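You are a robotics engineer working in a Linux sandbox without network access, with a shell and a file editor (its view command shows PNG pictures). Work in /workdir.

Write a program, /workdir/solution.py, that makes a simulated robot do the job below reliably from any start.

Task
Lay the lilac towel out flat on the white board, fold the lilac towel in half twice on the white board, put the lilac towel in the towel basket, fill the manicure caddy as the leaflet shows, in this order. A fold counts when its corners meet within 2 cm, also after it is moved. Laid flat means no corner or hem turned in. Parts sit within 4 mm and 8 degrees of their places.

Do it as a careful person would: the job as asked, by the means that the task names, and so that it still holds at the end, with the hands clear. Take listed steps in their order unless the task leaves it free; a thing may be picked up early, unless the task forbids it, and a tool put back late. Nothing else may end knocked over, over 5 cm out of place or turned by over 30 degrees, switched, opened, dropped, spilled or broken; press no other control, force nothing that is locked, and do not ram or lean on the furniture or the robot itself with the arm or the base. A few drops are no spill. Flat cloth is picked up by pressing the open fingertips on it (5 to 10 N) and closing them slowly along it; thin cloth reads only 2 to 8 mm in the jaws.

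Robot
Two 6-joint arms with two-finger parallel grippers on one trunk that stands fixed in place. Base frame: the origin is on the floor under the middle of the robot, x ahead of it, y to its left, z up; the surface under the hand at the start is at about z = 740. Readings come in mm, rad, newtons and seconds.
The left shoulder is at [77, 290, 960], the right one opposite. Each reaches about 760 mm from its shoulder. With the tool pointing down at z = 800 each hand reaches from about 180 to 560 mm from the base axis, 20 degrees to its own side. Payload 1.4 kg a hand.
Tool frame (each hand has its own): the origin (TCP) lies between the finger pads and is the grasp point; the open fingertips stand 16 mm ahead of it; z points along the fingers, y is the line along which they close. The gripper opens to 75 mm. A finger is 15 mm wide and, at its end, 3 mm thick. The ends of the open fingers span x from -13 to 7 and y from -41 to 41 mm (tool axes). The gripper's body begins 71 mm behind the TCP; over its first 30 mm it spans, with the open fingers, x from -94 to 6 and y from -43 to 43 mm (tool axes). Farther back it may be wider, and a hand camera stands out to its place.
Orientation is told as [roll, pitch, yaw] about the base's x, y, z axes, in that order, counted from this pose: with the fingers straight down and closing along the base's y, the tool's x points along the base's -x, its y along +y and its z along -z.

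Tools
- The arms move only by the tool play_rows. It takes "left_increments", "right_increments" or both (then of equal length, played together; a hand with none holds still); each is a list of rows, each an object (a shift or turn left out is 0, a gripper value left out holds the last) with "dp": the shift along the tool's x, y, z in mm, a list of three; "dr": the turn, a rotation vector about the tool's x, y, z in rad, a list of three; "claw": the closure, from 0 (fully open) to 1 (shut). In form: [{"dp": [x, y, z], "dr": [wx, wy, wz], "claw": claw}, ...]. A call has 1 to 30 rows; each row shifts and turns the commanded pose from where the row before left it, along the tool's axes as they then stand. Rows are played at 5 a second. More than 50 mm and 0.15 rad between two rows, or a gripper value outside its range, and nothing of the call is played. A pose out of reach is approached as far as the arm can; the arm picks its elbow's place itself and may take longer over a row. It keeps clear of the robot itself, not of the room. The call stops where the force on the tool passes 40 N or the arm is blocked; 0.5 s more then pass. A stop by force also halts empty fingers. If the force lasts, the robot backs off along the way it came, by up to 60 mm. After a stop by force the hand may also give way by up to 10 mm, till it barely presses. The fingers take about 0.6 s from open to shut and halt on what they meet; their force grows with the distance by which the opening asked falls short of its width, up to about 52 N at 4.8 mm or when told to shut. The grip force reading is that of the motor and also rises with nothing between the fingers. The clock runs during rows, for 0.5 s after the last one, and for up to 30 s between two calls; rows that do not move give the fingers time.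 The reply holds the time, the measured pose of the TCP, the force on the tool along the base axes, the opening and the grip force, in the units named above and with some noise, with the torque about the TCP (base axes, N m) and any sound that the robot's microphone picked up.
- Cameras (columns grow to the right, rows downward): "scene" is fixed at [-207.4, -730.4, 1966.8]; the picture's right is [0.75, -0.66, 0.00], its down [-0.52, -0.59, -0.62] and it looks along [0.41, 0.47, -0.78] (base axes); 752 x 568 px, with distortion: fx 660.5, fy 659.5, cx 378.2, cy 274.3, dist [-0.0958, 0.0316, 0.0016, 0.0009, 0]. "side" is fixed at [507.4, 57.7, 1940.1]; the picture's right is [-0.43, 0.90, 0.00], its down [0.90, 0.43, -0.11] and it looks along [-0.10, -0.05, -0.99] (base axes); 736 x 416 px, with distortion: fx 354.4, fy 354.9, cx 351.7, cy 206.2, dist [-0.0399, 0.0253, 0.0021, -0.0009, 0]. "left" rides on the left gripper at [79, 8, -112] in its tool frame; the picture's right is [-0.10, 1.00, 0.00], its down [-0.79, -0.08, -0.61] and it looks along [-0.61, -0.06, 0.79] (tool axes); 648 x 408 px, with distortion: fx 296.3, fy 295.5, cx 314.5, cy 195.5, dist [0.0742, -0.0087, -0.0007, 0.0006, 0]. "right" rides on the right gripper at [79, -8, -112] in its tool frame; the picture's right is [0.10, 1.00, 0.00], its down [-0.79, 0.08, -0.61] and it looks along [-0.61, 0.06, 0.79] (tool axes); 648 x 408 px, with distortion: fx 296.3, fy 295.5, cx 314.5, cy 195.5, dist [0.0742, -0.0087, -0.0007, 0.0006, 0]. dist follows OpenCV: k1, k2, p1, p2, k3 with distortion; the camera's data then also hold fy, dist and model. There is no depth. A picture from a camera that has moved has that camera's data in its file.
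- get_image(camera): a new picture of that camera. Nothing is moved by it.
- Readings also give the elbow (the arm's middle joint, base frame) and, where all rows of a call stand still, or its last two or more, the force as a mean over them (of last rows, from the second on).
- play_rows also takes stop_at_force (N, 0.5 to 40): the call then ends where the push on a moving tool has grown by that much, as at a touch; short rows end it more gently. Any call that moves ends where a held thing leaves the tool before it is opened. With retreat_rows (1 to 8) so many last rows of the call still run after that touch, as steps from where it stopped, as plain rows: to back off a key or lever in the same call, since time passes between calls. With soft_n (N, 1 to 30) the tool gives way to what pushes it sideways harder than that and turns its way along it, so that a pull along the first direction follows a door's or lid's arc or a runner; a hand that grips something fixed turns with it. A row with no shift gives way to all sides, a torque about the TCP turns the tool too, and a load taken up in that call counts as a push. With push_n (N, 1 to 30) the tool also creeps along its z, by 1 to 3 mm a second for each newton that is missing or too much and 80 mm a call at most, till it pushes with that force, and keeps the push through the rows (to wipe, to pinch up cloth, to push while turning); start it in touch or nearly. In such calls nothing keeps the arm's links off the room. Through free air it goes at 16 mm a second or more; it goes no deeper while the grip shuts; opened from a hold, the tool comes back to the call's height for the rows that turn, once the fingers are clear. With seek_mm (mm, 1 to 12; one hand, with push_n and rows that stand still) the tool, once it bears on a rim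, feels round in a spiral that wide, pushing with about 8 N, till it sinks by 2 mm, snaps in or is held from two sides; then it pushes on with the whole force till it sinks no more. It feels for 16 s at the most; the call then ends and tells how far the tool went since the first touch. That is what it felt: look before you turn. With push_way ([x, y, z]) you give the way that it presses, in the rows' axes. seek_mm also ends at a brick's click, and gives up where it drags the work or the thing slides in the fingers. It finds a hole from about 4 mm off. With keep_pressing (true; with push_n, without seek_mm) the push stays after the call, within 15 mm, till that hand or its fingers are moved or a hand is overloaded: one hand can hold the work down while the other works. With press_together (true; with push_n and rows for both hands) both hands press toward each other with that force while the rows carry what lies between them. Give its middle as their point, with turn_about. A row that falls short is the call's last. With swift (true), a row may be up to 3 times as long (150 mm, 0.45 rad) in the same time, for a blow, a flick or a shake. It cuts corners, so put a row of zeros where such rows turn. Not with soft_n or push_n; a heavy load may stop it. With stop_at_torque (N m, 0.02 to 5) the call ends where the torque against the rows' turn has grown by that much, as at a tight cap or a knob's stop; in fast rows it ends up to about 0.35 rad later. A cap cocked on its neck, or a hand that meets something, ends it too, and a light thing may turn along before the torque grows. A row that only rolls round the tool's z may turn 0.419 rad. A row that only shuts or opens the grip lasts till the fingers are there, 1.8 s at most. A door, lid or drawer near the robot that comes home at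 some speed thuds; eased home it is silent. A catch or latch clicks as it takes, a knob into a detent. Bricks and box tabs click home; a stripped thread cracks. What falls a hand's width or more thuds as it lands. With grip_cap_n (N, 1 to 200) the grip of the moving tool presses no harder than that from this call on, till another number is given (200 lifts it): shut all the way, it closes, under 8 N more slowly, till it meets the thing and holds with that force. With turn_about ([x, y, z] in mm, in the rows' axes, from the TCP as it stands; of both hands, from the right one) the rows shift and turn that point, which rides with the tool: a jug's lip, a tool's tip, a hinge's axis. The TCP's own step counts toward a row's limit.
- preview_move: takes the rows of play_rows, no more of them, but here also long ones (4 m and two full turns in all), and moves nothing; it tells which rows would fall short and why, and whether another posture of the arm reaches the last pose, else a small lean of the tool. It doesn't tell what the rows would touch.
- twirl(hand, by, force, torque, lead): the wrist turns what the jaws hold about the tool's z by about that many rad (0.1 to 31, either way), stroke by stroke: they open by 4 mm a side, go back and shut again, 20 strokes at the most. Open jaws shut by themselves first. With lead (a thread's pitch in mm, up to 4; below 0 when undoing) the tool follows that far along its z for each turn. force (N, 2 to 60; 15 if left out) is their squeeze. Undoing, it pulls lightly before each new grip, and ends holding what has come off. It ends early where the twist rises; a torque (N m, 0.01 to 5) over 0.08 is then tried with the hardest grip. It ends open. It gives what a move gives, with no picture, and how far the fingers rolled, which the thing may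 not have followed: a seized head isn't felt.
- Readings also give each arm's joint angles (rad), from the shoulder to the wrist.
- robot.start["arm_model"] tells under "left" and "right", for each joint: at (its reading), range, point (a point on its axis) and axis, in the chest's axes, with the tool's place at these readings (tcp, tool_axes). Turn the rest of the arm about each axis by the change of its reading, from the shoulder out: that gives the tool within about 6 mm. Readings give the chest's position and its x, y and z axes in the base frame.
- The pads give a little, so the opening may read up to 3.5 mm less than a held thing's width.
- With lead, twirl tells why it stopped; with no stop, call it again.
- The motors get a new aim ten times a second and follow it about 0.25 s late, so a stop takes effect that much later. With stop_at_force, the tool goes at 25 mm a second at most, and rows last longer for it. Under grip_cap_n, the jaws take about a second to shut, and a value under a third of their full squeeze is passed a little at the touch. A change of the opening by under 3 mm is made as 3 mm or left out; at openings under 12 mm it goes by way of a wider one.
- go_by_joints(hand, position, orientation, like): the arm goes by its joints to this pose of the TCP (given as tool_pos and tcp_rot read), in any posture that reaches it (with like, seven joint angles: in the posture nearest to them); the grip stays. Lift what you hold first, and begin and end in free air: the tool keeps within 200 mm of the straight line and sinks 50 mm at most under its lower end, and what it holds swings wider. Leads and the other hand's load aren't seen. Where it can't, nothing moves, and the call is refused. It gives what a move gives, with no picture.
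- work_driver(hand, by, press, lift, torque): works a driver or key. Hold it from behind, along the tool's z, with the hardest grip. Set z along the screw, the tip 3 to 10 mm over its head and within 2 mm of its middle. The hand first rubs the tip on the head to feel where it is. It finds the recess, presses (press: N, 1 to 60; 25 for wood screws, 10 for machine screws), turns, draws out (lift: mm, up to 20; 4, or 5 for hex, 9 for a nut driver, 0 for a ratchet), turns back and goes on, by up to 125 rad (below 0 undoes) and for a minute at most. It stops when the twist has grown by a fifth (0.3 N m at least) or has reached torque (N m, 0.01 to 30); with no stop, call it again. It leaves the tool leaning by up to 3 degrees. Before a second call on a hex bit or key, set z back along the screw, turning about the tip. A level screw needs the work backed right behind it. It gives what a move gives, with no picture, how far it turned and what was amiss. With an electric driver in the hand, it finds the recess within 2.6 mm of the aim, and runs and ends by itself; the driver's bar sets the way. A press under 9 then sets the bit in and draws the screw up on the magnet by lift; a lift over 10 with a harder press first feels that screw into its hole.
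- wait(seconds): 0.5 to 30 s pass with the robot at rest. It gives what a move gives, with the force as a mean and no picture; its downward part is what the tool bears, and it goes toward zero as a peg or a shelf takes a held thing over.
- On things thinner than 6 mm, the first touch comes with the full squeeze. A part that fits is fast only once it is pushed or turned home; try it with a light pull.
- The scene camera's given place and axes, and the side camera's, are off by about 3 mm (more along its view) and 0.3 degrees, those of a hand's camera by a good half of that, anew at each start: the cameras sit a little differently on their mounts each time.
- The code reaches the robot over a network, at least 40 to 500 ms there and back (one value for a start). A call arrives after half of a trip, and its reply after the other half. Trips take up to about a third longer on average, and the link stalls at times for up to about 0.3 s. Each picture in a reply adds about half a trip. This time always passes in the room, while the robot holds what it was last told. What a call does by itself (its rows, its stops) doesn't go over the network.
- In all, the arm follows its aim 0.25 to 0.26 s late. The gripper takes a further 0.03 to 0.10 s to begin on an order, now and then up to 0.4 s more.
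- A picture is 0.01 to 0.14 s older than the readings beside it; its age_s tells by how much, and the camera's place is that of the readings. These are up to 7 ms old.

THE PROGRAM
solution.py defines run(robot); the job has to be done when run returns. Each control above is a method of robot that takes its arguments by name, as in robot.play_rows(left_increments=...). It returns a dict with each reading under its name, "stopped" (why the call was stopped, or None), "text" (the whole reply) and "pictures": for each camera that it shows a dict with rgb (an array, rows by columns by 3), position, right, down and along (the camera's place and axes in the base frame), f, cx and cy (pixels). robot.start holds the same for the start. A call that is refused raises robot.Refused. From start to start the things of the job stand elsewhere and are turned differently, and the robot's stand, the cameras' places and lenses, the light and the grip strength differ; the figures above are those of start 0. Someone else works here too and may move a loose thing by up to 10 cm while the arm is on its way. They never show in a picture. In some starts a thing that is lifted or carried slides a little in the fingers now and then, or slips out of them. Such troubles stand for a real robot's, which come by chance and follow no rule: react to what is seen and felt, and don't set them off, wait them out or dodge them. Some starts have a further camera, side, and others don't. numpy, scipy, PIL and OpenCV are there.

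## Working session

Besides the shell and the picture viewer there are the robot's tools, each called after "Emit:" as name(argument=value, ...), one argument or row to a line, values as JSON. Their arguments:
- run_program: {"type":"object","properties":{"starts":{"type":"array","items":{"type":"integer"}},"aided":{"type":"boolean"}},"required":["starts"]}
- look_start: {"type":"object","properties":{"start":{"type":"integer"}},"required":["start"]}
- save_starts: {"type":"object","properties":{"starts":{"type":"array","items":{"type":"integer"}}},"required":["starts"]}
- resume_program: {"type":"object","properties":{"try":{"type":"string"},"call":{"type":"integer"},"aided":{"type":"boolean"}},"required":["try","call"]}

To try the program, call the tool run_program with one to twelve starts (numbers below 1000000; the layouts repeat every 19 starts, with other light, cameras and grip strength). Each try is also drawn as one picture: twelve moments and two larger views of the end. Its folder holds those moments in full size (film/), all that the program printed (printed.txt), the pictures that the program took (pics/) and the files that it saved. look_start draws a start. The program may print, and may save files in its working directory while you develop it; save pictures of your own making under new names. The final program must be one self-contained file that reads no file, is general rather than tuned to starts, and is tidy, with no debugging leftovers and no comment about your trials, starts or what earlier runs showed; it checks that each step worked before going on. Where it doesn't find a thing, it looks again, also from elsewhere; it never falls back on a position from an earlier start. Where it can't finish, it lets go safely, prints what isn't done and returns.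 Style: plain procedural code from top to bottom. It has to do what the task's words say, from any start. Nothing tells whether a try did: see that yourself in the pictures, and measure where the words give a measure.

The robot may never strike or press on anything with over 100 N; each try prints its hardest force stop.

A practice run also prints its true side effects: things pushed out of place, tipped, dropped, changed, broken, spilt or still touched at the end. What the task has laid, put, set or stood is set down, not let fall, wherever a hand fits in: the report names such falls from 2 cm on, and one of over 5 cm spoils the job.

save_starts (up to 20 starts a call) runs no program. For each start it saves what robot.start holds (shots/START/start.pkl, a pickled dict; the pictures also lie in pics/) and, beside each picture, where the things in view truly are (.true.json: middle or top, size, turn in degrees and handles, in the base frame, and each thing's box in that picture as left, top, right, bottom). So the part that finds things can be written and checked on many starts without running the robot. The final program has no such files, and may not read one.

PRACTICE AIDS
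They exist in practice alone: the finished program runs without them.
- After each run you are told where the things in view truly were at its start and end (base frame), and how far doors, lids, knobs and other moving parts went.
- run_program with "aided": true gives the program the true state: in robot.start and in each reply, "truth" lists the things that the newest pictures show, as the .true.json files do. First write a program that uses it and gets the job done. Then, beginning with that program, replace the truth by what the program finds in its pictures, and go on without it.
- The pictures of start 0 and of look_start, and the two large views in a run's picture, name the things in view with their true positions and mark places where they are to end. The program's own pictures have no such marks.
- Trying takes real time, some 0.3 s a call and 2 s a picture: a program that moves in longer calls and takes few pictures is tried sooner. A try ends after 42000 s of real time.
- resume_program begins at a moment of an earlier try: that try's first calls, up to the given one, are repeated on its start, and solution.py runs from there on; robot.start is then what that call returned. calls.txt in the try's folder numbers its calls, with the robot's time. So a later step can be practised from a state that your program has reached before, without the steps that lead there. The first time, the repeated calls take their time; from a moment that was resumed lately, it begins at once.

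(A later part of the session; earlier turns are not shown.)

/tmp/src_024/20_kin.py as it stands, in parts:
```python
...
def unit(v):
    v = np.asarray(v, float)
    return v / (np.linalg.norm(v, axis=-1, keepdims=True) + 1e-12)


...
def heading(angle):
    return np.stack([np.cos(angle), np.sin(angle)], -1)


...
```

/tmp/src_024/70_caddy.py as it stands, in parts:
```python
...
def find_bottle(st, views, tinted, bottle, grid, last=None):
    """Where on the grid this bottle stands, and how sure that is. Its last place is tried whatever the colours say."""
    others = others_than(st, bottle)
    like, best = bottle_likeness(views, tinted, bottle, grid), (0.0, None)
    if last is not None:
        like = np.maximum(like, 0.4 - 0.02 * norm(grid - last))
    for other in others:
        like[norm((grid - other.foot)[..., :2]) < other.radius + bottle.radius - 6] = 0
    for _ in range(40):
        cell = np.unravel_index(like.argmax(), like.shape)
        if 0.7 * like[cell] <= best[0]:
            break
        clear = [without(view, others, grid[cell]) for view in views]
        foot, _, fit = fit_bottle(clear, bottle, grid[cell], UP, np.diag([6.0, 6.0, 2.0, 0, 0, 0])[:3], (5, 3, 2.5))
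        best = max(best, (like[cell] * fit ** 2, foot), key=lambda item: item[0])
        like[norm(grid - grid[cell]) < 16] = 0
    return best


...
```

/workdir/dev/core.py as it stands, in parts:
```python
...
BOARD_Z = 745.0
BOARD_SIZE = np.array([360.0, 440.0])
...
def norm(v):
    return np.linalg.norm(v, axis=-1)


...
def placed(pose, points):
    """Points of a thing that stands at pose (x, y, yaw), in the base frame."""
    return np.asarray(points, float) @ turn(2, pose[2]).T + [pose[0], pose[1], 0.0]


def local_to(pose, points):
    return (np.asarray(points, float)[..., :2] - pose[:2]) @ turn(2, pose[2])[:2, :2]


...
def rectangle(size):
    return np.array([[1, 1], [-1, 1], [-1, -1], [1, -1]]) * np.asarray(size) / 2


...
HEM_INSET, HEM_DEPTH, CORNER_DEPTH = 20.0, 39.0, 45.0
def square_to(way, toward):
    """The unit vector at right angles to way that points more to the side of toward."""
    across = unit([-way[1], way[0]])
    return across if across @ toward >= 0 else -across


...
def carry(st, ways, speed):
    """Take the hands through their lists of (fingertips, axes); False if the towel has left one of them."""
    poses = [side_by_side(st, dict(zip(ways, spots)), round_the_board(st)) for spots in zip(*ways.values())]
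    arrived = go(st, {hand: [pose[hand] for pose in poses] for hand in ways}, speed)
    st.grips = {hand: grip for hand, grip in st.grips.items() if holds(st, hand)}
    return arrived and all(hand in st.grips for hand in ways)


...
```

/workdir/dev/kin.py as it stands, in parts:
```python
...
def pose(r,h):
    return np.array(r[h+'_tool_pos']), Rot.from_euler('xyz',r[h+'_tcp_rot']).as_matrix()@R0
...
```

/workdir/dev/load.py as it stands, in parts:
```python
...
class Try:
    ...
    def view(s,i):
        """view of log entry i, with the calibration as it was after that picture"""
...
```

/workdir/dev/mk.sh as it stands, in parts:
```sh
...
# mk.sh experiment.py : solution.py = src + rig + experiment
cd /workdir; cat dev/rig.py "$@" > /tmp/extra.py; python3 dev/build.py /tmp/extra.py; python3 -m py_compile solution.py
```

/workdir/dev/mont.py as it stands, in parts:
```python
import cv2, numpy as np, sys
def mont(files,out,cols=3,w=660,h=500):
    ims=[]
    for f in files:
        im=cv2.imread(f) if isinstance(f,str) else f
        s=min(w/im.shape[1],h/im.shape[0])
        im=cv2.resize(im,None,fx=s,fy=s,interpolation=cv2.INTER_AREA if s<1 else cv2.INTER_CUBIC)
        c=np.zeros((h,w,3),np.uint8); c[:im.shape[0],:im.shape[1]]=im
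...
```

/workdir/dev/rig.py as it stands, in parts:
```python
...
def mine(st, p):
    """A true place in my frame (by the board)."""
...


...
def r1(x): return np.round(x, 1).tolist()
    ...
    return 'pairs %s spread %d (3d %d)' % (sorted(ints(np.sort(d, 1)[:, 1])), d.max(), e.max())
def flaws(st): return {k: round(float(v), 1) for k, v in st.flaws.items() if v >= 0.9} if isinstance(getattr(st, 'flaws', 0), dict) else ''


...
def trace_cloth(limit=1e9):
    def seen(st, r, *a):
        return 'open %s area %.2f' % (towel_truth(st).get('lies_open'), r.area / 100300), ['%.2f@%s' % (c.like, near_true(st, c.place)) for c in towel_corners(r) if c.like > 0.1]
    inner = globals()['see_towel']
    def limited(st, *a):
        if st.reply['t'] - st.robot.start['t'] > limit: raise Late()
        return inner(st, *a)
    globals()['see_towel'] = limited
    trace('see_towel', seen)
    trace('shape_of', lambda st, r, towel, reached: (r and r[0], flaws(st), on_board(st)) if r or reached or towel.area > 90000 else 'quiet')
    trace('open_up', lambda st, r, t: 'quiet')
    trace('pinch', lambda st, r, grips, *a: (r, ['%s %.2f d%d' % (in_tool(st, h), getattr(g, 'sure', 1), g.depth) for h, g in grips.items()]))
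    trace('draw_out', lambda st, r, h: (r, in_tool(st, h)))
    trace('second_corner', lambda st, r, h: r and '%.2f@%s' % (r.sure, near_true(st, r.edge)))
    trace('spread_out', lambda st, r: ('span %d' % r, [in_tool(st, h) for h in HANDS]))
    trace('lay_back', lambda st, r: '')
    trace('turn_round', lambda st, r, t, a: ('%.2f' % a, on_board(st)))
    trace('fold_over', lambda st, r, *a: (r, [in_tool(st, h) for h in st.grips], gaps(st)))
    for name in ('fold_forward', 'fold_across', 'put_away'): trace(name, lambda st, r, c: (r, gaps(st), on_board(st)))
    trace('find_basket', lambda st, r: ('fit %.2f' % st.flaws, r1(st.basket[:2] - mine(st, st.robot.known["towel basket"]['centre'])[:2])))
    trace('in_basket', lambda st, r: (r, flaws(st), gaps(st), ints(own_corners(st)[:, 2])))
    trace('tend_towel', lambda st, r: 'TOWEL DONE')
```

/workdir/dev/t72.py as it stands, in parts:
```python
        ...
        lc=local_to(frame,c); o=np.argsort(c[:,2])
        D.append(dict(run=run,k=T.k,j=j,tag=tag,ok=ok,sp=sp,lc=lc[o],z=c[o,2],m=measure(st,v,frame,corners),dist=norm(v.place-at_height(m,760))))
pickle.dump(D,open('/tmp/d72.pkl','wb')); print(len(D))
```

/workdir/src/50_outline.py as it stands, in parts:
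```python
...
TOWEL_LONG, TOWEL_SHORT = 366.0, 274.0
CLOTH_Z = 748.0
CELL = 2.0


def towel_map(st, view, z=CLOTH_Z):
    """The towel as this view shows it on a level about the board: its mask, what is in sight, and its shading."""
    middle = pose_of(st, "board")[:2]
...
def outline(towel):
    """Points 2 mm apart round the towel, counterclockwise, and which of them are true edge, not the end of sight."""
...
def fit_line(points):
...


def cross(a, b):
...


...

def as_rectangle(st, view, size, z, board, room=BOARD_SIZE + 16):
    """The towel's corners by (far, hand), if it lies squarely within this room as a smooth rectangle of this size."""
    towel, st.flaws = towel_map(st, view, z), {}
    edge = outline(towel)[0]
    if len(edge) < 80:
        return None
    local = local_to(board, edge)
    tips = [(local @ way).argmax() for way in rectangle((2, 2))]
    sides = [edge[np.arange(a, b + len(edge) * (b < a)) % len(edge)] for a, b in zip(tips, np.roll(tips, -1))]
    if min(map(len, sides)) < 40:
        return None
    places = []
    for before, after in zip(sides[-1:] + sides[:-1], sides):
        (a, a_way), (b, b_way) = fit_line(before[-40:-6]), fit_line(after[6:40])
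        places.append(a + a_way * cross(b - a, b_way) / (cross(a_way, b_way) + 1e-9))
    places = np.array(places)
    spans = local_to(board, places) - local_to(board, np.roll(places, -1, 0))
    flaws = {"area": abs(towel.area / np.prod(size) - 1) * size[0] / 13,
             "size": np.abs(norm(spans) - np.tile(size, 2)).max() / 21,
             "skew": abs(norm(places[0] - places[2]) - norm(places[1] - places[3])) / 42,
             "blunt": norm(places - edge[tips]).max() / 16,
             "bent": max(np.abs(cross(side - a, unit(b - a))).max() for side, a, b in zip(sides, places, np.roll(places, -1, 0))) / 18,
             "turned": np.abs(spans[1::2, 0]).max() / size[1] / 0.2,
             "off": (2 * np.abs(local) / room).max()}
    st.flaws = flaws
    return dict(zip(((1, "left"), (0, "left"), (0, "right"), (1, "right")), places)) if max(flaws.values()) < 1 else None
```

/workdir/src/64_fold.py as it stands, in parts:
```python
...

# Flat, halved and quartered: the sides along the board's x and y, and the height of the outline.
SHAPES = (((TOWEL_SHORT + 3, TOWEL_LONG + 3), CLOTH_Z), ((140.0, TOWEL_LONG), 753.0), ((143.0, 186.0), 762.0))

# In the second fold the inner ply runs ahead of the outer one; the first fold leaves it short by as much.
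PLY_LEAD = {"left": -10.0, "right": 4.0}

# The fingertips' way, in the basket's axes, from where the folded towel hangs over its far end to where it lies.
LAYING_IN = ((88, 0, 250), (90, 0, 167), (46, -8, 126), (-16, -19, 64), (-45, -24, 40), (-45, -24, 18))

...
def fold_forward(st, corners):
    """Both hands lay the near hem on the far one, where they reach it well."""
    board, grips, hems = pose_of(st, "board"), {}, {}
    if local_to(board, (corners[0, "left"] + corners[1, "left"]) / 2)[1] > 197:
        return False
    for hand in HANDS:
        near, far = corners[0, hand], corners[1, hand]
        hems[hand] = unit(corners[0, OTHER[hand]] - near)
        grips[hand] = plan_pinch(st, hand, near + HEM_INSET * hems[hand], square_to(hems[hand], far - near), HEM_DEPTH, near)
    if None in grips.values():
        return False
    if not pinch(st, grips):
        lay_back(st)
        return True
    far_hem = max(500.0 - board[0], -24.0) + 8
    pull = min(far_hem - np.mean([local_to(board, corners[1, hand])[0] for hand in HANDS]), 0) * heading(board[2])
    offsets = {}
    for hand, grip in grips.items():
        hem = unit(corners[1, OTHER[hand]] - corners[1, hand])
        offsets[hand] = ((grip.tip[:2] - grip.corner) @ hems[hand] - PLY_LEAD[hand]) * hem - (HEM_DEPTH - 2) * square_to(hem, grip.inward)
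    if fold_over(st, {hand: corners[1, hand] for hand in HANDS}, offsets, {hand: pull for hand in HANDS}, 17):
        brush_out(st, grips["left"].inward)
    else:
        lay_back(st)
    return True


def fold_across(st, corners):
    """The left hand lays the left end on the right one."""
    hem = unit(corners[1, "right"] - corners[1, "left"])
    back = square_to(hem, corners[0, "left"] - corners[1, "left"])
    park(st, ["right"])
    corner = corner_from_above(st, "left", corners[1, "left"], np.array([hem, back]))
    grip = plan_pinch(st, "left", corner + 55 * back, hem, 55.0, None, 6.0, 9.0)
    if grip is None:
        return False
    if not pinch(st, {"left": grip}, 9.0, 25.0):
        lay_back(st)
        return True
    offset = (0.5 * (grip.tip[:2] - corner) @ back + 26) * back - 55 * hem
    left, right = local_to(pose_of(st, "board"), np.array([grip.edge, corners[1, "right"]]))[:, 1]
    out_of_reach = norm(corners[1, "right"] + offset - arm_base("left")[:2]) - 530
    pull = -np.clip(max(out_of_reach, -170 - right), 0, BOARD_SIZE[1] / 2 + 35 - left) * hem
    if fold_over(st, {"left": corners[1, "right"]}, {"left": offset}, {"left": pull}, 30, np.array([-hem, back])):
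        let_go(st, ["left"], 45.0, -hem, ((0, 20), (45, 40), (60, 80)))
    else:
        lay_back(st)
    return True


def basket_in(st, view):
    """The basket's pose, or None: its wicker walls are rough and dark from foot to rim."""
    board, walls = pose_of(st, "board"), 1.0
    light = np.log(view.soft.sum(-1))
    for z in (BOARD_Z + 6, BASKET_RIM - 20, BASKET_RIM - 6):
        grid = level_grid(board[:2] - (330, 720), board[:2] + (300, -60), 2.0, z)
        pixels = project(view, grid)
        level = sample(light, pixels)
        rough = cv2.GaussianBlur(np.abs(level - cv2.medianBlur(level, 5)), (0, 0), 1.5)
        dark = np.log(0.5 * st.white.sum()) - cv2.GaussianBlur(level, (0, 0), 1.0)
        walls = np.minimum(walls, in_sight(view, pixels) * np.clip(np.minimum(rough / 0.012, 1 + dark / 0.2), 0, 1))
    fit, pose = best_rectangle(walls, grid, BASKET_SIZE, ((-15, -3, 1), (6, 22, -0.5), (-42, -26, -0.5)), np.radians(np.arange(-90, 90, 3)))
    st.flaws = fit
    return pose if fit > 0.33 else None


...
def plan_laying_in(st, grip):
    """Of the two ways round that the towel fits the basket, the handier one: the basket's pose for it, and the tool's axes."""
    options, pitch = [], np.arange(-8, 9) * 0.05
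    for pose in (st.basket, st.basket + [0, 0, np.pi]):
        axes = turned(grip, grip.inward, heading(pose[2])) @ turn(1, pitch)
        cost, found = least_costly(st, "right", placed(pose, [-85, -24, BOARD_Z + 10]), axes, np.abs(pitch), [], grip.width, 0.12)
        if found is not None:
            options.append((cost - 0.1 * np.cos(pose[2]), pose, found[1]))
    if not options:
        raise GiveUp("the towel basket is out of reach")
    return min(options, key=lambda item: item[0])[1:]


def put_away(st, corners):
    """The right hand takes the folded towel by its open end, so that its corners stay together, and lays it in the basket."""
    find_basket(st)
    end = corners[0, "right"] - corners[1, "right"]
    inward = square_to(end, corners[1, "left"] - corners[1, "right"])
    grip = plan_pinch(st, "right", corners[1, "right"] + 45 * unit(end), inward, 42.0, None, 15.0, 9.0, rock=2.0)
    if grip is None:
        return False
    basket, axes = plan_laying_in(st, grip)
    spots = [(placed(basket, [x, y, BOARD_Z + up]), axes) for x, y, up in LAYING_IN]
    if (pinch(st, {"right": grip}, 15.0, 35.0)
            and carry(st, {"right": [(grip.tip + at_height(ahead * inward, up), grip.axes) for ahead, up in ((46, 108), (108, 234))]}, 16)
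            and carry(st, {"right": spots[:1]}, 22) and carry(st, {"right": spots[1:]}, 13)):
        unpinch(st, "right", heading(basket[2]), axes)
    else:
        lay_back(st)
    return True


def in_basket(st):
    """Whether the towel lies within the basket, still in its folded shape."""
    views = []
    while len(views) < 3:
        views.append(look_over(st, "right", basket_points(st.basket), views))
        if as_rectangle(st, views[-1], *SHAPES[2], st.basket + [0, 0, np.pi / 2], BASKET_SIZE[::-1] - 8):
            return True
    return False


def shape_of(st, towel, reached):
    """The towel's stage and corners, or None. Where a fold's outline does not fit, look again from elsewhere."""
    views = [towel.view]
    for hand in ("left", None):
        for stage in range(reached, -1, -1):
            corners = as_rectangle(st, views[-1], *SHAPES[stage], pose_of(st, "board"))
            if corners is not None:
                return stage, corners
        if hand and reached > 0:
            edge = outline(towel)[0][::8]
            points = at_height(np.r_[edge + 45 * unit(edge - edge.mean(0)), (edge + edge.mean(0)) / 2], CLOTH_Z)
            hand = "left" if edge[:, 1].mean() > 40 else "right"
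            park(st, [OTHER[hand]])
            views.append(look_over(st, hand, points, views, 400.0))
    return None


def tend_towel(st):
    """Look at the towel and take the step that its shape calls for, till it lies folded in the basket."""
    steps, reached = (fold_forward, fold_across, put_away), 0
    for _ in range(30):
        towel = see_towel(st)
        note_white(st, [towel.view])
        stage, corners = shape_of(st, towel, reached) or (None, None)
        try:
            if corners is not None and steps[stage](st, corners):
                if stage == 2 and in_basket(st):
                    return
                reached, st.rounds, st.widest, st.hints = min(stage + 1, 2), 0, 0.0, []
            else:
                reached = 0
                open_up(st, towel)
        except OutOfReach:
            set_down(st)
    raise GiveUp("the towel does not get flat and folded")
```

```bash
cd /workdir/dev; cat > t74.py <<'E'
from load import *
for d in sorted(glob.glob(f'/workdir/runs/{sys.argv[1]}_start*')):
    L=pickle.load(open(d+'/log.pkl','rb'))
    for i,l in enumerate(L):
        if l['tag']=='put_away' and L[i-1]['tag']=='pinch':
            j=i
            while L[j]['tag']=='put_away': j+=1
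            print(d[-3:],i,[e['r']['right_grip_width'] for e in L[i-2:j] if 't' in e['r']])
E
python3 t74.py 025; cat t71.py | head -30; python3 t71.py 025 156 150 145 | cut -c1-220
```

```text
145 115 [8.8, 8.1, 8.1, 7.8, 7.8, 8.1, 51.0, 51.5]
147 112 [8.5, 8.1, 8.1, 8.1, 8.1, 7.9, 50.6, 51.0]
148 257 [8.3, 7.9, 7.9, 7.9, 7.6, 7.6, 50.4, 50.8]
149 137 [8.9, 8.5, 8.5, 8.5, 8.1, 8.5, 50.7, 51.1]
150 111 [8.0, 7.2, 7.2, 7.0, 7.0, 7.0, 50.5, 50.8]
151 110 [8.4, 7.4, 7.4, 7.4, 7.4, 7.4, 51.0, 51.3]
151 259 [8.8, 8.3, 8.3, 8.1, 8.1, 8.2, 50.8, 51.1]
152 112 [10.7, 7.8, 8.1, 7.8, 7.8, 7.8, 50.3, 50.7]
153 137 [8.3, 7.6, 7.6, 7.2, 7.2, 7.2, 50.8, 51.1]
154 118 [8.2, 7.7, 7.7, 7.4, 7.4, 7.4, 50.6, 51.0]
154 275 [8.2, 7.8, 7.8, 7.5, 7.5, 7.7, 50.4, 50.8]
155 114 [8.1, 7.6, 7.6, 7.6, 7.6, 7.6, 50.4, 51.0]
156 110 [8.5, 7.4, 7.4, 6.7, 6.6, 6.6, 50.2, 50.7]
from load import *
run=sys.argv[1]
for k in sys.argv[2:]:
    T=Try(f'/workdir/runs/{run}_start{k}'); L=T.L; st=T.st
    e=[i for i,l in enumerate(L) if l['tag']=='put_away' and L[i-1]['tag']=='pinch'][0]
    c=T.corners(e-9); o=np.argsort(c[:,2]); print('==',k); R0=None
    for i in range(e-3,e+7):
        if L[i]['call']!='play_rows': continue
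        st.belief=L[i]['belief'].copy(); st.seen_at=dict(L[i]['seen_at']); st.reply=L[i]['r']; tip=tip_now(st,'right'); R=pose_now(st,'right')[1]
        inw=unit(at_height(R[:,1],0)); F=np.array([inw,np.cross(inw,UP),UP]); q=joints_now(st,'right')
        print(i+1,L[i]['tag'][:5],tip.round().astype(int).tolist(),'lean %.2f side %.2f w%.0f'%(R[:,2]@inw,R[:,2]@F[1],st.reply['right_grip_width']),'room %.2f'%joint_room(q),'F',np.round(st.reply['right_force']).astype(int).tolist(),*[np.round(F@(p-tip)).astype(int).tolist() for p in T.corners(i)[o]])
== 156
108 pinch [469, -79, 749] lean 0.27 side 0.13 w50 room 0.88 F [-1, 1, 14] [-7, 51, -1] [-11, 51, 5] [-17, 43, 12] [-4, 44, 17]
109 pinch [469, -75, 752] lean 0.52 side 0.12 w8 room 0.97 F [1, -6, 17] [-14, 51, -4] [-18, 48, 5] [-18, 44, 20] [-13, 46, 22]
110 pinch [468, -74, 779] lean 0.30 side 0.14 w7 room 0.83 F [0, -1, -1] [-23, 44, -10] [-13, 47, 5] [-12, 43, 18] [-5, 44, 21]
111 put_a [464, 28, 978] lean 0.38 side 0.33 w7 room 0.41 F [0, -1, -2] [-16, 47, 2] [-12, 44, 11] [-16, 35, 23] [-10, 39, 26]
112 put_a [239, -305, 996] lean -0.11 side 0.12 w7 room 0.06 F [1, 0, 1] [1, 83, -190] [-9, 49, 2] [-2, 47, 17] [4, 43, 19]
113 put_a [373, -277, 767] lean 0.29 side 0.14 w7 room 0.49 F [1, 0, 4] [0, 40, -19] [-6, 46, -5] [-12, 45, 19] [-8, 39, 24]
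114 put_a [374, -277, 762] lean 0.28 side 0.15 w7 room 0.49 F [0, -1, 10] [3, 39, -15] [-5, 46, -3] [-13, 44, 20] [-6, 40, 25]
115 put_a [381, -277, 753] lean 0.34 side 0.15 w50 room 0.45 F [-4, 0, 8] [28, 40, -6] [17, 45, -4] [-3, 50, 0] [1, 46, 10]
116 put_a [398, -276, 826] lean 0.29 side 0.15 w51 room 0.24 F [1, 1, -1] [47, 40, -78] [34, 45, -78] [13, 49, -75] [15, 47, -68]
117 in_ba [372, -233, 1177] lean -0.38 side -0.46 w0 room 0.08 F [2, 0, 1] [19, 13, -429] [7, 7, -429] [-11, -4, -426] [-8, -5, -419]
== 150
109 pinch [463, -92, 745] lean 0.26 side 0.13 w50 room 0.93 F [-1, 1, 14] [-2, 44, 3] [-4, 46, 9] [-11, 48, 17] [1, 41, 21]
110 pinch [466, -81, 749] lean 0.50 side 0.13 w8 room 1.03 F [0, -5, 17] [-19, 38, 4] [-17, 45, 14] [-17, 48, 24] [-11, 42, 29]
111 pinch [464, -80, 774] lean 0.29 side 0.14 w7 room 0.88 F [1, 0, -2] [-22, 35, -3] [-16, 42, 8] [-11, 45, 23] [-6, 40, 26]
112 put_a [472, 22, 977] lean 0.37 side 0.28 w7 room 0.35 F [-2, -2, -2] [-29, 27, -1] [-19, 39, 11] [-16, 41, 26] [-10, 35, 30]
113 put_a [260, -291, 996] lean -0.10 side 0.16 w7 room 0.05 F [0, 0, -1] [-26, 28, 2] [-12, 41, 10] [-1, 49, 19] [6, 37, 25]
114 put_a [398, -269, 765] lean 0.28 side 0.14 w7 room 0.44 F [0, -1, 2] [-23, 30, -13] [-17, 40, 4] [-11, 47, 16] [-6, 36, 27]
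115 put_a [400, -270, 756] lean 0.28 side 0.15 w7 room 0.46 F [-1, 0, 8] [-23, 27, -8] [-22, 36, 5] [-10, 48, 17] [-5, 36, 28]
116 put_a [410, -268, 748] lean 0.31 side 0.15 w50 room 0.39 F [-4, 0, 7] [0, 34, 0] [0, 40, 5] [5, 51, 14] [4, 40, 19]
117 put_a [427, -267, 820] lean 0.29 side 0.15 w51 room 0.16 F [0, 0, -1] [16, 34, -72] [15, 38, -67] [17, 49, -59] [18, 42, -54]
118 in_ba [402, -345, 1152] lean -0.53 side -0.18 w0 room 0.12 F [1, 1, -1] [-20, 111, -404] [-21, 115, -399] [-20, 126, -391] [-19, 120, -386]
== 145
113 pinch [498, -168, 752] lean 0.27 side 0.15 w50 room 0.74 F [0, 0, 16] [-14, 32, -4] [-8, 36, 1] [0, 41, 13] [-13, 43, 13]
114 pinch [501, -164, 754] lean 0.51 side 0.16 w9 room 0.81 F [0, -6, 18] [-19, 22, -3] [-15, 31, 4] [-12, 40, 22] [-16, 40, 19]
115 pinch [500, -164, 782] lean 0.30 side 0.14 w8 room 0.65 F [3, 0, -2] [-17, 24, -3] [-14, 30, -1] [-6, 38, 19] [-11, 40, 16]
116 put_a [492, -60, 985] lean 0.34 side 0.32 w8 room 0.27 F [-1, 0, -2] [-18, 24, -1] [-16, 29, 2] [-8, 34, 23] [-13, 37, 20]
117 put_a [539, -453, 990] lean 0.32 side 0.16 w8 room 0.19 F [-1, 0, -1] [-15, 20, -6] [-10, 29, 2] [-1, 38, 21] [-5, 40, 17]
118 put_a [410, -472, 766] lean 0.30 side 0.16 w8 room 0.81 F [-1, 0, 4] [-13, 20, -5] [-9, 30, 2] [-4, 37, 22] [-7, 40, 17]
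119 put_a [406, -471, 759] lean 0.28 side 0.15 w8 room 0.81 F [-1, 1, 10] [-11, 21, -1] [-8, 30, 1] [-3, 38, 22] [-6, 40, 17]
120 put_a [399, -469, 752] lean 0.32 side 0.14 w51 room 0.74 F [4, 1, 7] [13, 24, -5] [13, 29, 0] [8, 40, 14] [4, 40, 10]
121 put_a [382, -469, 825] lean 0.28 side 0.15 w52 room 0.80 F [-1, 1, -1] [24, 24, -77] [25, 30, -72] [23, 42, -60] [16, 40, -63]
122 in_ba [417, -361, 1156] lean 0.58 side -0.19 w0 room 0.15 F [0, 0, -2] [15, 133, -408] [17, 139, -403] [17, 151, -391] [10, 150, -394]
```

```bash
cd /workdir/dev; sed -i 's/D.append(dict(run=run,/D.append(dict(corners=corners,eye=v.place,area=towel.area,run=run,/' t72.py; python3 t72.py 021 022 023 024 025; cat > t73.py <<'E'
import pickle,numpy as np
D=[d for d in pickle.load(open('/tmp/d72.pkl','rb')) if d['ok']]
R=[]
for d in D:
    c=d['corners']; a,b=[(c[0,h]+c[1,h])/2 for h in('right','left')]; L=np.linalg.norm(b-a); w=(b-a)/L
    ta,tb=(a-d['eye'][:2])@w/(d['eye'][2]-762),(d['eye'][:2]-b)@w/(d['eye'][2]-762)
    R.append((L,ta,tb,np.ptp(d['lc'][:,1]),d['sp'],d['tag'][:6],d['k']))
A=np.array([r[:5] for r in R]); g=A[:,4]<=21
X=np.c_[np.ones(len(A)),np.maximum(A[:,1],0),np.maximum(-A[:,1],0),np.maximum(A[:,2],0),np.maximum(-A[:,2],0)]
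k=np.linalg.lstsq(X[g],A[g,0],rcond=None)[0]; print(k.round(1),(A[g,0]-X[g]@k).std())
X2=np.c_[np.ones(len(A)),np.abs(A[:,1]-A[:,2])/2]; k=np.linalg.lstsq(X2[g],A[g,0],rcond=None)[0]; print(k.round(1),(A[g,0]-X2[g]@k).std())
res=A[:,0]-X2@k
for i in np.argsort(-res)[:24]: print('res %.0f L %.0f ta %.1f tb %.1f dy %.0f sp %.0f'%(res[i],*R[i][:5]),*R[i][5:])
print(len(A),[(int(res[i]),int(A[i,3]),int(A[i,4])) for i in np.flatnonzero(~g)])
E
python3 t73.py
```

```text
103
[178.2   3.2   9.1   0.    7.6] 2.245322845668762
[180.3   9. ] 2.331104926274811
res 10 L 190 ta -0.2 tb -0.2 dy 35 sp 35 shape_ 156
res 9 L 190 ta -0.2 tb -0.3 dy 35 sp 35 in_bas 156
res 9 L 190 ta -0.1 tb -0.2 dy 35 sp 35 in_bas 156
res 9 L 192 ta -0.5 tb 0.1 dy 35 sp 35 in_bas 156
res 5 L 194 ta 0.7 tb -1.2 dy 13 sp 14 see_to 152
res 5 L 192 ta 0.6 tb -1.0 dy 16 sp 21 see_to 148
res 4 L 189 ta 0.2 tb -0.7 dy 15 sp 17 shape_ 152
res 4 L 185 ta -0.2 tb -0.2 dy 14 sp 15 shape_ 154
res 4 L 193 ta 0.7 tb -1.2 dy 15 sp 17 see_to 137
res 4 L 187 ta 0.1 tb -0.5 dy 14 sp 15 in_bas 154
res 4 L 184 ta -0.2 tb -0.2 dy 29 sp 30 shape_ 135
res 3 L 186 ta 0.1 tb -0.5 dy 15 sp 17 in_bas 152
res 3 L 189 ta 0.4 tb -0.8 dy 15 sp 23 see_to 138
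res 3 L 184 ta -0.1 tb -0.3 dy 15 sp 15 shape_ 147
res 3 L 183 ta -0.3 tb -0.2 dy 15 sp 17 see_to 152
res 3 L 190 ta -1.1 tb 0.6 dy 40 sp 47 see_to 145
res 2 L 183 ta -0.2 tb -0.2 dy 16 sp 17 see_to 155
res 2 L 185 ta 0.2 tb -0.5 dy 16 sp 17 in_bas 155
res 2 L 184 ta 0.1 tb -0.4 dy 12 sp 14 in_bas 154
res 2 L 184 ta 0.1 tb -0.4 dy 16 sp 16 in_bas 151
res 2 L 185 ta 0.1 tb -0.6 dy 16 sp 17 shape_ 155
res 1 L 184 ta 0.1 tb -0.4 dy 11 sp 16 in_bas 149
res 1 L 184 ta 0.1 tb -0.4 dy 15 sp 15 in_bas 147
res 1 L 182 ta -0.1 tb -0.3 dy 11 sp 12 shape_ 150
59 [(3, 28, 30), (2, 15, 23), (-2, 10, 25), (0, 16, 23), (0, 18, 22), (2, 40, 47), (4, 15, 21), (8, 34, 34), (8, 34, 34), (9, 34, 34), (9, 34, 34)]
```

```bash
cd /workdir; cp -r src /tmp/src_025; python3 - <<'E'
import re
def sub(f,a,b):
    s=open(f).read(); assert s.count(a)==1,(f,a,s.count(a)); open(f,'w').write(s.replace(a,b))
F='src/64_fold.py'; O='src/50_outline.py'
sub(F,'''# Flat, halved and quartered: the sides along the board's x and y, and the height of the outline.
SHAPES = (((TOWEL_SHORT + 3, TOWEL_LONG + 3), CLOTH_Z), ((140.0, TOWEL_LONG), 753.0), ((143.0, 186.0), 762.0))

# In the second fold the inner ply runs ahead of the outer one; the first fold leaves it short by as much.
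PLY_LEAD = {"left": -10.0, "right": 4.0}
''','''# In the second fold the inner ply runs ahead of the outer one, so the first fold sets it back: (short of the far hem, inward).
PLY_SETBACK = {"left": (2.0, 9.0), "right": (-2.0, -4.0)}
''')
sub(F,'''LAYING_IN = ((88, 0, 250), (90, 0, 167), (46, -8, 126), (-16, -19, 64), (-45, -24, 40), (-45, -24, 18))''',
 '''LAYING_IN = ((25, -8, 240), (85, -8, 175), (42, -9, 126), (-20, -12, 64), (-49, -13, 40), (-49, -13, 18))''')
sub(F,'''        offsets[hand] = ((grip.tip[:2] - grip.corner) @ hems[hand] - PLY_LEAD[hand]) * hem - (HEM_DEPTH - 2) * square_to(hem, grip.inward)
''','''        short, inward = PLY_SETBACK[hand]
        offsets[hand] = ((grip.tip[:2] - grip.corner) @ hems[hand] + inward) * hem - (HEM_DEPTH + short) * square_to(hem, grip.inward)
''')
sub(F,"+ 26) * back - 55 * hem","+ 26) * back - 57 * hem")
sub(F,"placed(pose, [-85, -24, BOARD_Z + 10])","placed(pose, [-88, -13, BOARD_Z + 10])")
sub(F,"inward, 42.0, None","inward, 44.0, None")
sub(F,'''carry(st, {"right": spots[:1]}, 22)''','''carry(st, {"right": spots[:1]}, 17)''')
sub(F,"for _ in range(30):","for _ in range(40):")
sub(F,"as_rectangle(st, views[-1], *SHAPES[2], st.basket","as_rectangle(st, views[-1], 2, st.basket")
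sub(F,"as_rectangle(st, views[-1], *SHAPES[stage], pose_of","as_rectangle(st, views[-1], stage, pose_of")
sub(F,"    st.flaws = fit\n","")
sub(O,'''CELL = 2.0
''','''CELL = 2.0

# Flat, halved and quartered: the outline's sides, its height, and the length beyond which one half overhangs the other.
SHAPES = (((TOWEL_SHORT + 3, TOWEL_LONG + 3), CLOTH_Z, 400.0), ((140.0, TOWEL_LONG), 753.0, 400.0), ((143.0, 186.0), 762.0, 187.0))
''')
s=open(O).read(); i=s.index('def as_rectangle')
s=s[:i]+'''def four_corners(edge, pose):
    """Where the sides of a roughly square outline meet, and the points of those sides; or None."""
    tips = [(local_to(pose, edge) @ way).argmax() for way in rectangle((2, 2))]
    sides = [edge[np.arange(a, b + len(edge) * (b < a)) % len(edge)] for a, b in zip(tips, np.roll(tips, -1))]
    if min(map(len, sides)) < 40:
        return None
    places = []
    for before, after in zip(sides[-1:] + sides[:-1], sides):
        (a, a_way), (b, b_way) = fit_line(before[-40:-6]), fit_line(after[6:40])
        places.append(a + a_way * cross(b - a, b_way) / (cross(a_way, b_way) + 1e-9))
    return np.array(places), sides


def flaws_of(towel, places, sides, stage, pose, room):
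    """How far an outline is from the shape of this stage, lying squarely within this room; 1 is the limit for each."""
    size, z, longest = SHAPES[stage]
    ends, eye = np.roll(places, -1, 0), towel.view.place
    spans = local_to(pose, places) - local_to(pose, ends)
    slant = abs((eye[:2] - places.mean(0)) @ heading(pose[2] + np.pi / 2)[:2]) / (eye[2] - z)
    return {"area": abs(towel.area / np.prod(size) - 1) * size[0] / 13,
            "size": np.abs(norm(spans) - np.tile(size, 2)).max() / 21,
            "long": (norm(spans[1::2]).mean() - 9 * slant) / longest,
            "skew": abs(norm(places[0] - places[2]) - norm(places[1] - places[3])) / 42,
            "blunt": max(norm(side[0] - place) for side, place in zip(sides, places)) / 16,
            "bent": max(np.abs(cross(side - a, unit(b - a))).max() for side, a, b in zip(sides, places, ends)) / 18,
            "turned": np.abs(spans[1::2, 0]).max() / size[1] / 0.2,
            "off": (2 * np.abs(local_to(pose, np.concatenate(sides))) / room).max()}


def as_rectangle(st, view, stage, pose, room=BOARD_SIZE + 16):
    """The towel's corners by (far, hand), if it shows as the smooth rectangle that it is after so many folds; else None."""
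    towel = towel_map(st, view, SHAPES[stage][1])
    edge = outline(towel)[0]
    found = four_corners(edge, pose) if len(edge) >= 80 else None
    if found is None or max(flaws_of(towel, *found, stage, pose, room).values()) >= 1:
        return None
    return dict(zip(((1, "left"), (0, "left"), (0, "right"), (1, "right")), found[0]))


'''
open(O,'w').write(s)
R='dev/rig.py'
sub(R,"""def flaws(st): return {k: round(float(v), 1) for k, v in st.flaws.items() if v >= 0.9} if isinstance(getattr(st, 'flaws', 0), dict) else ''
""","""FLAWS = {}
_flaws_of = flaws_of
def flaws_of(*a):
    FLAWS.clear(); FLAWS.update(_flaws_of(*a)); return dict(FLAWS)
def flaws(st): return {k: round(float(v), 2) for k, v in FLAWS.items() if v >= (0.98 if k == 'long' else 0.9)}
""")
sub(R,"('fit %.2f' % st.flaws, r1(st.basket[:2] - mine(st, st.robot.known[\"towel basket\"]['centre'])[:2]))","r1(st.basket[:2] - mine(st, st.robot.known[\"towel basket\"]['centre'])[:2])")
E
grep -n "def heading" -A3 src/20_kin.py; grep -n "flaws" src/* | grep -v 50_out; cat dev/mk.sh dev/e7.py dev/show.sh; cat src/70_caddy.py | head -5
```

```text
25:def heading(angle):
26-    return np.stack([np.cos(angle), np.sin(angle)], -1)
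27-
28-
#!/bin/bash
# mk.sh experiment.py : solution.py = src + rig + experiment
cd /workdir; cat dev/rig.py "$@" > /tmp/extra.py; python3 dev/build.py /tmp/extra.py; python3 -m py_compile solution.py
trace_bottles(); trace_cloth(380)
def body(st):
    locate_board(st,[make_view(st,n,p) for n,p in st.robot.start['pictures'].items()])
    try: tend_towel(st)
    except (Late, GiveUp) as e: say('cloth stopped', repr(e)); return
    park(st,HANDS)
    if st.reply['t']<0: fill_caddy(st); park(st,HANDS)
def run(robot): experiment(robot,body)
#!/bin/sh
# show.sh RUN starts...
r=$1; shift
for k in "$@"; do echo "== $k"; sed -e 's/np.True_/T/; s/np.False_/F/; s/True/T/g; s/False/F/g; s/see_towel/SEE/; s/second_corner/2nd/; s/draw_out/draw/; s/spread_out/spread/; s/array//g' /workdir/runs/${r}_start$k/res.txt | tr -d "'" | sed 's/, /,/g; s/^ *//; s/ t=\([0-9]*\)+[0-9]*/ \1/' | grep -v "^locate\|^fold_over\|^find_basket\|^draw.*(T" | cut -c1-150; done
# ---------------------------------------------------------------- seeing the caddy and the bottles

CADDY_SIZE = np.array([184.0, 112.0])
CADDY_Z, SOCKET_Z, SOCKET_PLAY = 766.0, 748.0, 1.2
STANDING_Z = 743.0
```

```bash
cd /workdir; sed -i 's/heading(pose\[2\] + np.pi \/ 2)\[:2\])/heading(pose[2] + np.pi \/ 2))/' src/50_outline.py; cat src/20_kin.py src/70_caddy.py
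```

```text
# ---------------------------------------------------------------- geometry and the arms' kinematics

UPPER_ARM, FOREARM, FOREARM_BEND, WRIST_LINK = 264.0, 252.2, 0.2397, 74.0
TOOL_OFFSET = np.array([44.0, 0.0, 166.3])
JOINT_LOW = np.array([-2.5, -1.0, 0.50, -1.45, -1.45, -1.98])
JOINT_HIGH = np.array([2.5, 2.0, 2.90, 1.48, 1.45, 1.98])
JOINT_STIFFNESS = np.array([80.0, 80.0, 80.0, 10.0, 10.0, 10.0])
JOINT_DRAG = np.radians([0.2, 0.85, 0.5, 0.6, 0.4, 0.3])
FINGERTIP = np.array([4.0, 0.0, 16.0])


def unit(v):
    v = np.asarray(v, float)
    return v / (np.linalg.norm(v, axis=-1, keepdims=True) + 1e-12)


def norm(v):
    return np.linalg.norm(v, axis=-1)


def wrap(angle):
    return (angle + np.pi) % (2 * np.pi) - np.pi


def heading(angle):
    return np.stack([np.cos(angle), np.sin(angle)], -1)


def bearing(v):
    return np.arctan2(v[..., 1], v[..., 0])


def at_height(xy, z):
    xy = np.asarray(xy, float)[..., :2]
    return np.concatenate([xy, np.broadcast_to(np.asarray(z, float), xy.shape[:-1])[..., None]], -1)


def turn(axis, angle):
    """Rotation matrices about the x, y or z axis (0, 1, 2)."""
    angle = np.asarray(angle, float)
    i, j = (axis + 1) % 3, (axis + 2) % 3
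    m = np.zeros(angle.shape + (3, 3))
    m[..., axis, axis] = 1
    m[..., i, i] = m[..., j, j] = np.cos(angle)
    m[..., j, i] = np.sin(angle)
    m[..., i, j] = -m[..., j, i]
    return m


def rot_of(vector):
    return cv2.Rodrigues(np.asarray(vector, float))[0]


def vec_of(matrix):
    return Rotation.from_matrix(matrix).as_rotvec()


def tool_axes(yaw, pitch):
    """Fingers down and closing level, leaning forward by pitch, facing the way yaw."""
    return turn(2, yaw) @ turn(1, np.pi - np.asarray(pitch, float))


def arm_base(hand):
    return np.array([60.0, 300.0 * SIDE[hand], 960.0])


def azimuth(hand, place):
    return bearing(np.asarray(place)[..., :2] - arm_base(hand)[:2])


def chain(hand, q):
    """The tool's place and axes, and a point on and the direction of each joint's axis."""
    plane = turn(2, q[0])
    tilt = np.cumsum(q[1:4])
    shoulder = arm_base(hand) + 20.0 * plane[:, 0]
    elbow = shoulder + UPPER_ARM * plane @ turn(1, tilt[0])[:, 2]
    wrist = elbow + FOREARM * plane @ turn(1, tilt[1] - FOREARM_BEND)[:, 2]
    link = plane @ turn(1, tilt[2])
    cross = wrist + WRIST_LINK * link[:, 2]
    axes = link @ turn(0, q[4]) @ turn(2, q[5])
    points = np.array([arm_base(hand), shoulder, elbow, wrist, cross, cross])
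    ways = np.array([UP, plane[:, 1], plane[:, 1], plane[:, 1], link[:, 0], axes[:, 2]])
    return cross + axes @ TOOL_OFFSET, axes, points, ways


def joints_for(hand, place, axes):
    """Joint angles for tool poses; a pose that is too far gives a straight elbow."""
    cross = place - axes @ TOOL_OFFSET - arm_base(hand)
    swing = bearing(cross)
    m = turn(2, -swing) @ axes
    tilt = np.arctan2(m[..., 0, 2], m[..., 2, 2]) % (2 * np.pi)
    out = norm(cross[..., :2]) - 20.0 - WRIST_LINK * np.sin(tilt)
    high = cross[..., 2] - WRIST_LINK * np.cos(tilt)
    bend = np.arccos(np.clip((out ** 2 + high ** 2 - UPPER_ARM ** 2 - FOREARM ** 2) / (2 * UPPER_ARM * FOREARM), -1, 1))
    shoulder = np.arctan2(out, high) - np.arctan2(FOREARM * np.sin(bend), UPPER_ARM + FOREARM * np.cos(bend))
    elbow = bend + FOREARM_BEND
    return np.stack([swing, shoulder, elbow, tilt - shoulder - elbow, -np.arcsin(np.clip(m[..., 1, 2], -1, 1)),
                     np.arctan2(m[..., 1, 0], m[..., 1, 1])], -1)


def joint_room(q):
    """How far the joints are from their ends; below zero is out of reach."""
    return np.minimum(q - JOINT_LOW, JOINT_HIGH - q).min(-1)


def read_pose(reply, hand):
    axes = Rotation.from_euler("xyz", reply[hand + "_tcp_rot"]).as_matrix() @ tool_axes(0.0, 0.0)
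    return np.array(reply[hand + "_tool_pos"], float), axes


# ---------------------------------------------------------------- seeing the caddy and the bottles

CADDY_SIZE = np.array([184.0, 112.0])
CADDY_Z, SOCKET_Z, SOCKET_PLAY = 766.0, 748.0, 1.2
STANDING_Z = 743.0

# Logarithms of red over green, of blue over green and of brightness, against the white board; then their spreads.
TINTS = {"pink": (0.42, 0.13, -0.65, 0.09, 0.09, 0.35), "yellow": (0.25, -0.9, -0.95, 0.08, 0.25, 0.4),
         "green": (-0.1, -0.17, -0.8, 0.09, 0.08, 0.4), "white": (0.04, -0.01, -0.3, 0.05, 0.06, 0.4),
         "red": (0.9, -0.05, -1.3, 0.25, 0.15, 0.4), "plum": (0.36, 0.27, -1.35, 0.12, 0.16, 0.4),
         "blue": (-0.28, 0.14, -0.85, 0.13, 0.08, 0.45), "black": (0.08, -0.06, -1.5, 0.09, 0.11, 0.3),
         "gold": (0.11, -0.41, -0.45, 0.05, 0.06, 0.35), "wood": (0.17, -0.24, -0.5, 0.04, 0.06, 0.35),
         "brown": (0.28, -0.21, -0.9, 0.06, 0.08, 0.35)}


def kind(name, tint, cap_tint, socket, radius, shoulder, neck, cap, height, holds):
    """A bottle: its body has radius up to the shoulder, its cap has the radius cap from the neck up.

    holds are the heights at which the fingers can take it, the best first.
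    """
    return SimpleNamespace(name=name, tint=tint, cap_tint=cap_tint, socket=np.array(socket, float), radius=radius,
                           shoulder=shoulder, neck=neck, cap=cap, height=height, holds=holds, foot=None, placed=False,
                           tiers=((radius, 0, neck - 2), (cap, neck, height)))


def leaflet_order():
    lacquer = (13.5, 35, 40, 7.7, 72, (62,))
    return [kind("remover", "pink", "white", (-60, 26), 20.0, 62, 68, 11.0, 90, (50, 88)),
            kind("cuticle oil", "yellow", "black", (0, 26), 16.0, 46, 52, 8.6, 82, (73,)),
            kind("hand cream", "green", "gold", (60, 26), 23.0, 35, 39, 23.0, 54, (45,)),
            kind("base coat", "white", "white", (-69, -26), *lacquer),
            kind("red lacquer", "red", "black", (-23, -26), *lacquer),
            kind("plum lacquer", "plum", "gold", (23, -26), *lacquer),
            kind("top coat", "blue", "white", (69, -26), *lacquer)]


def ring(count):
    return at_height(heading(np.arange(count) * 2 * np.pi / count), 0.0)


def note_white(st, views):
    """The board's colour in these views, to judge the other colours by."""
    points = placed(pose_of(st, "board"), level_grid(15 - BOARD_SIZE / 2, BOARD_SIZE / 2 - 10, 10, BOARD_Z))
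    colours = np.concatenate([sample(view.soft, project(view, points))[in_sight(view, project(view, points))] for view in views])
    colours = colours[lilac(colours) < 0.05]
    if len(colours) > 60:
        st.white = np.median(colours, 0)


def tints(st, view):
    """For each tint, how likely each pixel is to have it."""
    logs = np.log(view.soft / st.white).astype(np.float32)
    looks = np.stack([logs[..., 0] - logs[..., 1], logs[..., 2] - logs[..., 1], logs.mean(-1)], -1)
    likes = {name: (1 + (((looks - tint[:3]) / tint[3:]) ** 2).sum(-1) / 5) ** -4 for name, tint in TINTS.items()}
    total = sum(likes.values()) + 0.002
    return {name: (like / total).astype(np.float32) for name, like in likes.items()}


def mean_seen(views, layers, points_for):
    """The mean of the views' layers over the points (last but one axis) that each view has in sight."""
    total, count = 0.0, 0.0
    for view, layer in zip(views, layers):
        pixels = project(view, points_for(view))
        values = sample(np.stack([layer * view.free, view.free], -1), pixels)
        total, count = total + values[..., 0].sum(-1), count + values[..., 1].sum(-1)
    return total / (count + 0.15 * len(views) * pixels.shape[-2])


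def bottle_likeness(views, tinted, bottle, feet):
    """How well the colours agree with this bottle standing at each of these places."""
    def about(spots):
        def points_for(view):
            toward = unit((view.place - feet) * [1, 1, 0])[..., None, :]
            return feet[..., None, :] + spots[:, :1] * toward + spots[:, 1:2] * np.cross(UP, toward) + spots[:, 2:] * UP
        return points_for

    def layers(tint):
        return [layer[tint] for layer in tinted]

    size = [bottle.radius, bottle.radius, bottle.shoulder]
    body = np.array([[x, y, z] for x, y in ((0.9, 0), (0.3, 0.7), (0.3, -0.7)) for z in (0.15, 0.5, 0.95)]) * size
    beside = np.array([[0, 1.5, 0.6], [0, -1.5, 0.6], [1.6, 0, 0]]) * size
    cap = np.r_[ring(3) * 0.5 * bottle.cap + bottle.height * UP, [[bottle.cap, 0, (bottle.neck + bottle.height) / 2]]]
    own = mean_seen(views, layers(bottle.tint), about(body)) - mean_seen(views, layers(bottle.tint), about(beside))
    return np.sqrt(np.maximum(own, 0) * (0.1 + mean_seen(views, layers(bottle.cap_tint), about(cap))))


def socket_likeness(views, tinted, bottle, places):
    layers = [layer[bottle.tint] + 0.5 * layer["black"] for layer in tinted]
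    inside, around = [mean_seen(views, layers, lambda view: at_height(places, CADDY_Z)[..., None, :] + ring(6) * radius)
                      for radius in (0.6 * bottle.radius, bottle.radius + 7)]
    return inside - around


def hide_bottle(view, bottle, foot, axis=UP):
    across = unit(np.cross([0, 1.0, 0], axis))
    circle = ring(16) @ np.array([across, np.cross(axis, across), axis])
    for radius, low, top in bottle.tiers:
        points = np.concatenate([foot + circle * (radius + 2) + z * axis for z in (low - 1, top + 2)])
        if ((points - view.place) @ view.axes[:, 2]).min() > 20:
            cv2.fillConvexPoly(view.free, cv2.convexHull(np.int32(project(view, points))), 0)


def without(view, bottles, before=None):
    """The view with these standing bottles left out, or only those of them that are nearer than before."""
    view = SimpleNamespace(**{**vars(view), "free": view.free.copy()})
    for bottle in bottles:
        if bottle.foot is not None and (before is None or norm((bottle.foot - view.place)[:2]) < norm((before - view.place)[:2])):
            hide_bottle(view, bottle, bottle.foot)
    return view


def others_than(st, bottle):
    return [other for other in st.bottles if other is not bottle and other.foot is not None]


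def strongest_steps(view, points, along, outward, reach):
    """Where the colour changes most across a modelled edge: which points have such a place, its pixel, the normal."""
    middle, normals, offsets, lines = edge_profiles(view, points, along, outward, reach)
    colours, free, span = sample(view.soft, lines) + 8.0, in_sight(view, lines), 8
    logs = np.log(colours)
    change = logs[:, span:] - logs[:, :-span]
    rise = norm(change - 0.55 * change.mean(-1, keepdims=True)) * (free[:, span:] & free[:, :-span])
    best = (rise * np.exp(-0.5 * ((offsets[span:] - span / 4) / (1.5 * reach)) ** 2)).argmax(1)
    rows, centre = np.arange(len(points)), len(offsets) // 2
    seen = free[:, centre - 5:centre + 6].all(1)
    blend = (colours * (colours[rows, best + span] - colours[rows, best])[:, None]).sum(-1)
    return seen, seen & (rise[rows, best] > 0.07), middle + step_offset(blend, offsets, best, span)[:, None] * normals, normals


def caddy_edges(bottles):
    """The edge finder for the caddy's outline and the rims of its empty sockets."""
    corners = at_height(rectangle(CADDY_SIZE), CADDY_Z)
    points = [np.linspace(a, b, 26)[1:-1] for a, b in zip(corners, np.roll(corners, -1, 0))]
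    ways = [np.repeat(unit(np.roll(corners, -1, 0) - corners), 24, 0)]
    for bottle in bottles:
        if not bottle.placed:
            points.append(at_height(bottle.socket, CADDY_Z) + ring(24) * (bottle.radius + SOCKET_PLAY))
            ways.append(np.cross(UP, ring(24)))
    points, ways = np.concatenate(points), np.concatenate(ways)

    def find_edges(view, pose, reach):
        along = ways @ turn(2, pose[2]).T
        _, good, found, normals = strongest_steps(view, placed(pose, points), along, np.cross(along, UP), reach)
        return points[good], found[good], normals[good]

    return find_edges


def bottle_outline(view, bottle, foot, axis):
    """Points on the edges of a bottle that face a view, with the edges' ways and their outward sides."""
    eye = view.place - foot
    toward = unit(eye - (eye @ axis) * axis)
    side, edges = np.cross(axis, toward), []
    for radius, low, top in ((bottle.radius, 4, bottle.shoulder - 2), (bottle.cap, bottle.neck + 3, bottle.height - 3)):
        share = radius / max(eye @ toward, 1e-3)
        for sense in (-1, 1) if share < 0.7 else ():
            outward = share * toward + sense * np.sqrt(1 - share ** 2) * side
            edges += [(foot + radius * outward + z * axis, axis, outward) for z in np.linspace(low, top, 8)]
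    for radius, z, facing in ((bottle.radius - 0.3, 1.0, 1), (bottle.cap, bottle.neck, 1), (bottle.cap - 0.4, bottle.height - 0.6, -1)):
        for outward in ring(24) @ np.array([toward, side, axis]):
            if facing * (outward @ eye - radius) > 0.15 * norm(eye):
                edges.append((foot + radius * outward + z * axis, np.cross(axis, outward), outward - facing * axis))
    return [np.array(column) for column in zip(*edges)] if edges else [np.zeros((0, 3))] * 3


def fit_bottle(views, bottle, foot, axis, freedoms, reaches=(8, 4, 2.5), lowest=0.0):
    """Fit a bottle's foot and axis to its edges. freedoms: rows of a likely shift of the foot and of the axis.

    Returns the foot, the axis, and the share of the edges in sight that were found where they should be.
    """
    amounts, start = np.zeros(len(freedoms)), np.r_[foot, axis]
    for reach in reaches:
        foot, axis = (start + amounts @ freedoms).reshape(2, 3)
        misses, slopes, looked = [np.zeros(0)], [np.zeros((0, len(freedoms)))], 0
        for view in views:
            edges = bottle_outline(view, bottle, foot, unit(axis))
            points, along, outward = [column[edges[0][:, 2] > lowest] for column in edges]
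            if len(points):
                seen, good, found, normals = strongest_steps(view, points, along, outward, reach)
                now, heights = project(view, points), (points - foot) @ axis
                moved = project(view, points + 0.01 * (freedoms[:, None, :3] + heights[:, None] * freedoms[:, None, 3:]))
                misses.append(((found - now) * normals).sum(-1)[good])
                slopes.append(((moved - now) * normals).sum(-1).T[good] / 0.01)
                looked += seen.sum()
        miss, slope, change = np.concatenate(misses), np.concatenate(slopes), np.zeros(len(freedoms))
        for scale in (reach, reach / 2, reach / 4, reach / 6):
            weight = 1 / (1 + ((miss - slope @ change) / max(scale, 0.8)) ** 2) ** 2
            change = np.linalg.solve(np.eye(len(freedoms)) + slope.T @ (slope * weight[:, None]), slope.T @ (weight * miss) - amounts)
        amounts += change
    foot, axis = (start + amounts @ freedoms).reshape(2, 3)
    return foot, unit(axis), (np.abs(miss - slope @ change) < 1.3).sum() / max(looked, 20)


def find_bottle(st, views, tinted, bottle, grid, last=None):
    """Where on the grid this bottle stands, and how sure that is. Its last place is tried whatever the colours say."""
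    others = others_than(st, bottle)
    like, best = bottle_likeness(views, tinted, bottle, grid), (0.0, None)
    if last is not None:
        like = np.maximum(like, 0.4 - 0.02 * norm(grid - last))
    for other in others:
        like[norm((grid - other.foot)[..., :2]) < other.radius + bottle.radius - 6] = 0
    for _ in range(40):
        cell = np.unravel_index(like.argmax(), like.shape)
        if 0.7 * like[cell] <= best[0]:
            break
        clear = [without(view, others, grid[cell]) for view in views]
        foot, _, fit = fit_bottle(clear, bottle, grid[cell], UP, np.diag([6.0, 6.0, 2.0, 0, 0, 0])[:3], (5, 3, 2.5))
        best = max(best, (like[cell] * fit ** 2, foot), key=lambda item: item[0])
        like[norm(grid - grid[cell]) < 16] = 0
    return best


def find_caddy(st, views, tinted, grid, yaws):
    """The caddy's pose by its empty sockets and the bottles that stand in the others, and how sure that is."""
    step, best = grid[1, 0, 0] - grid[0, 0, 0], (0.0, None)
    likes = [bottle_likeness(views, tinted, bottle, at_height(grid, SOCKET_Z)) if bottle.placed
             else socket_likeness(views, tinted, bottle, grid) for bottle in st.bottles]
    for yaw in yaws:
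        total = sum(ndimage.shift(like, -placed([0, 0, yaw], at_height(bottle.socket, 0))[:2] / step, order=1)
                    for like, bottle in zip(likes, st.bottles)) / len(likes)
        cell = np.unravel_index(total.argmax(), total.shape)
        best = max(best, (total[cell], np.r_[grid[cell][:2], yaw]), key=lambda item: item[0])
    return best
```

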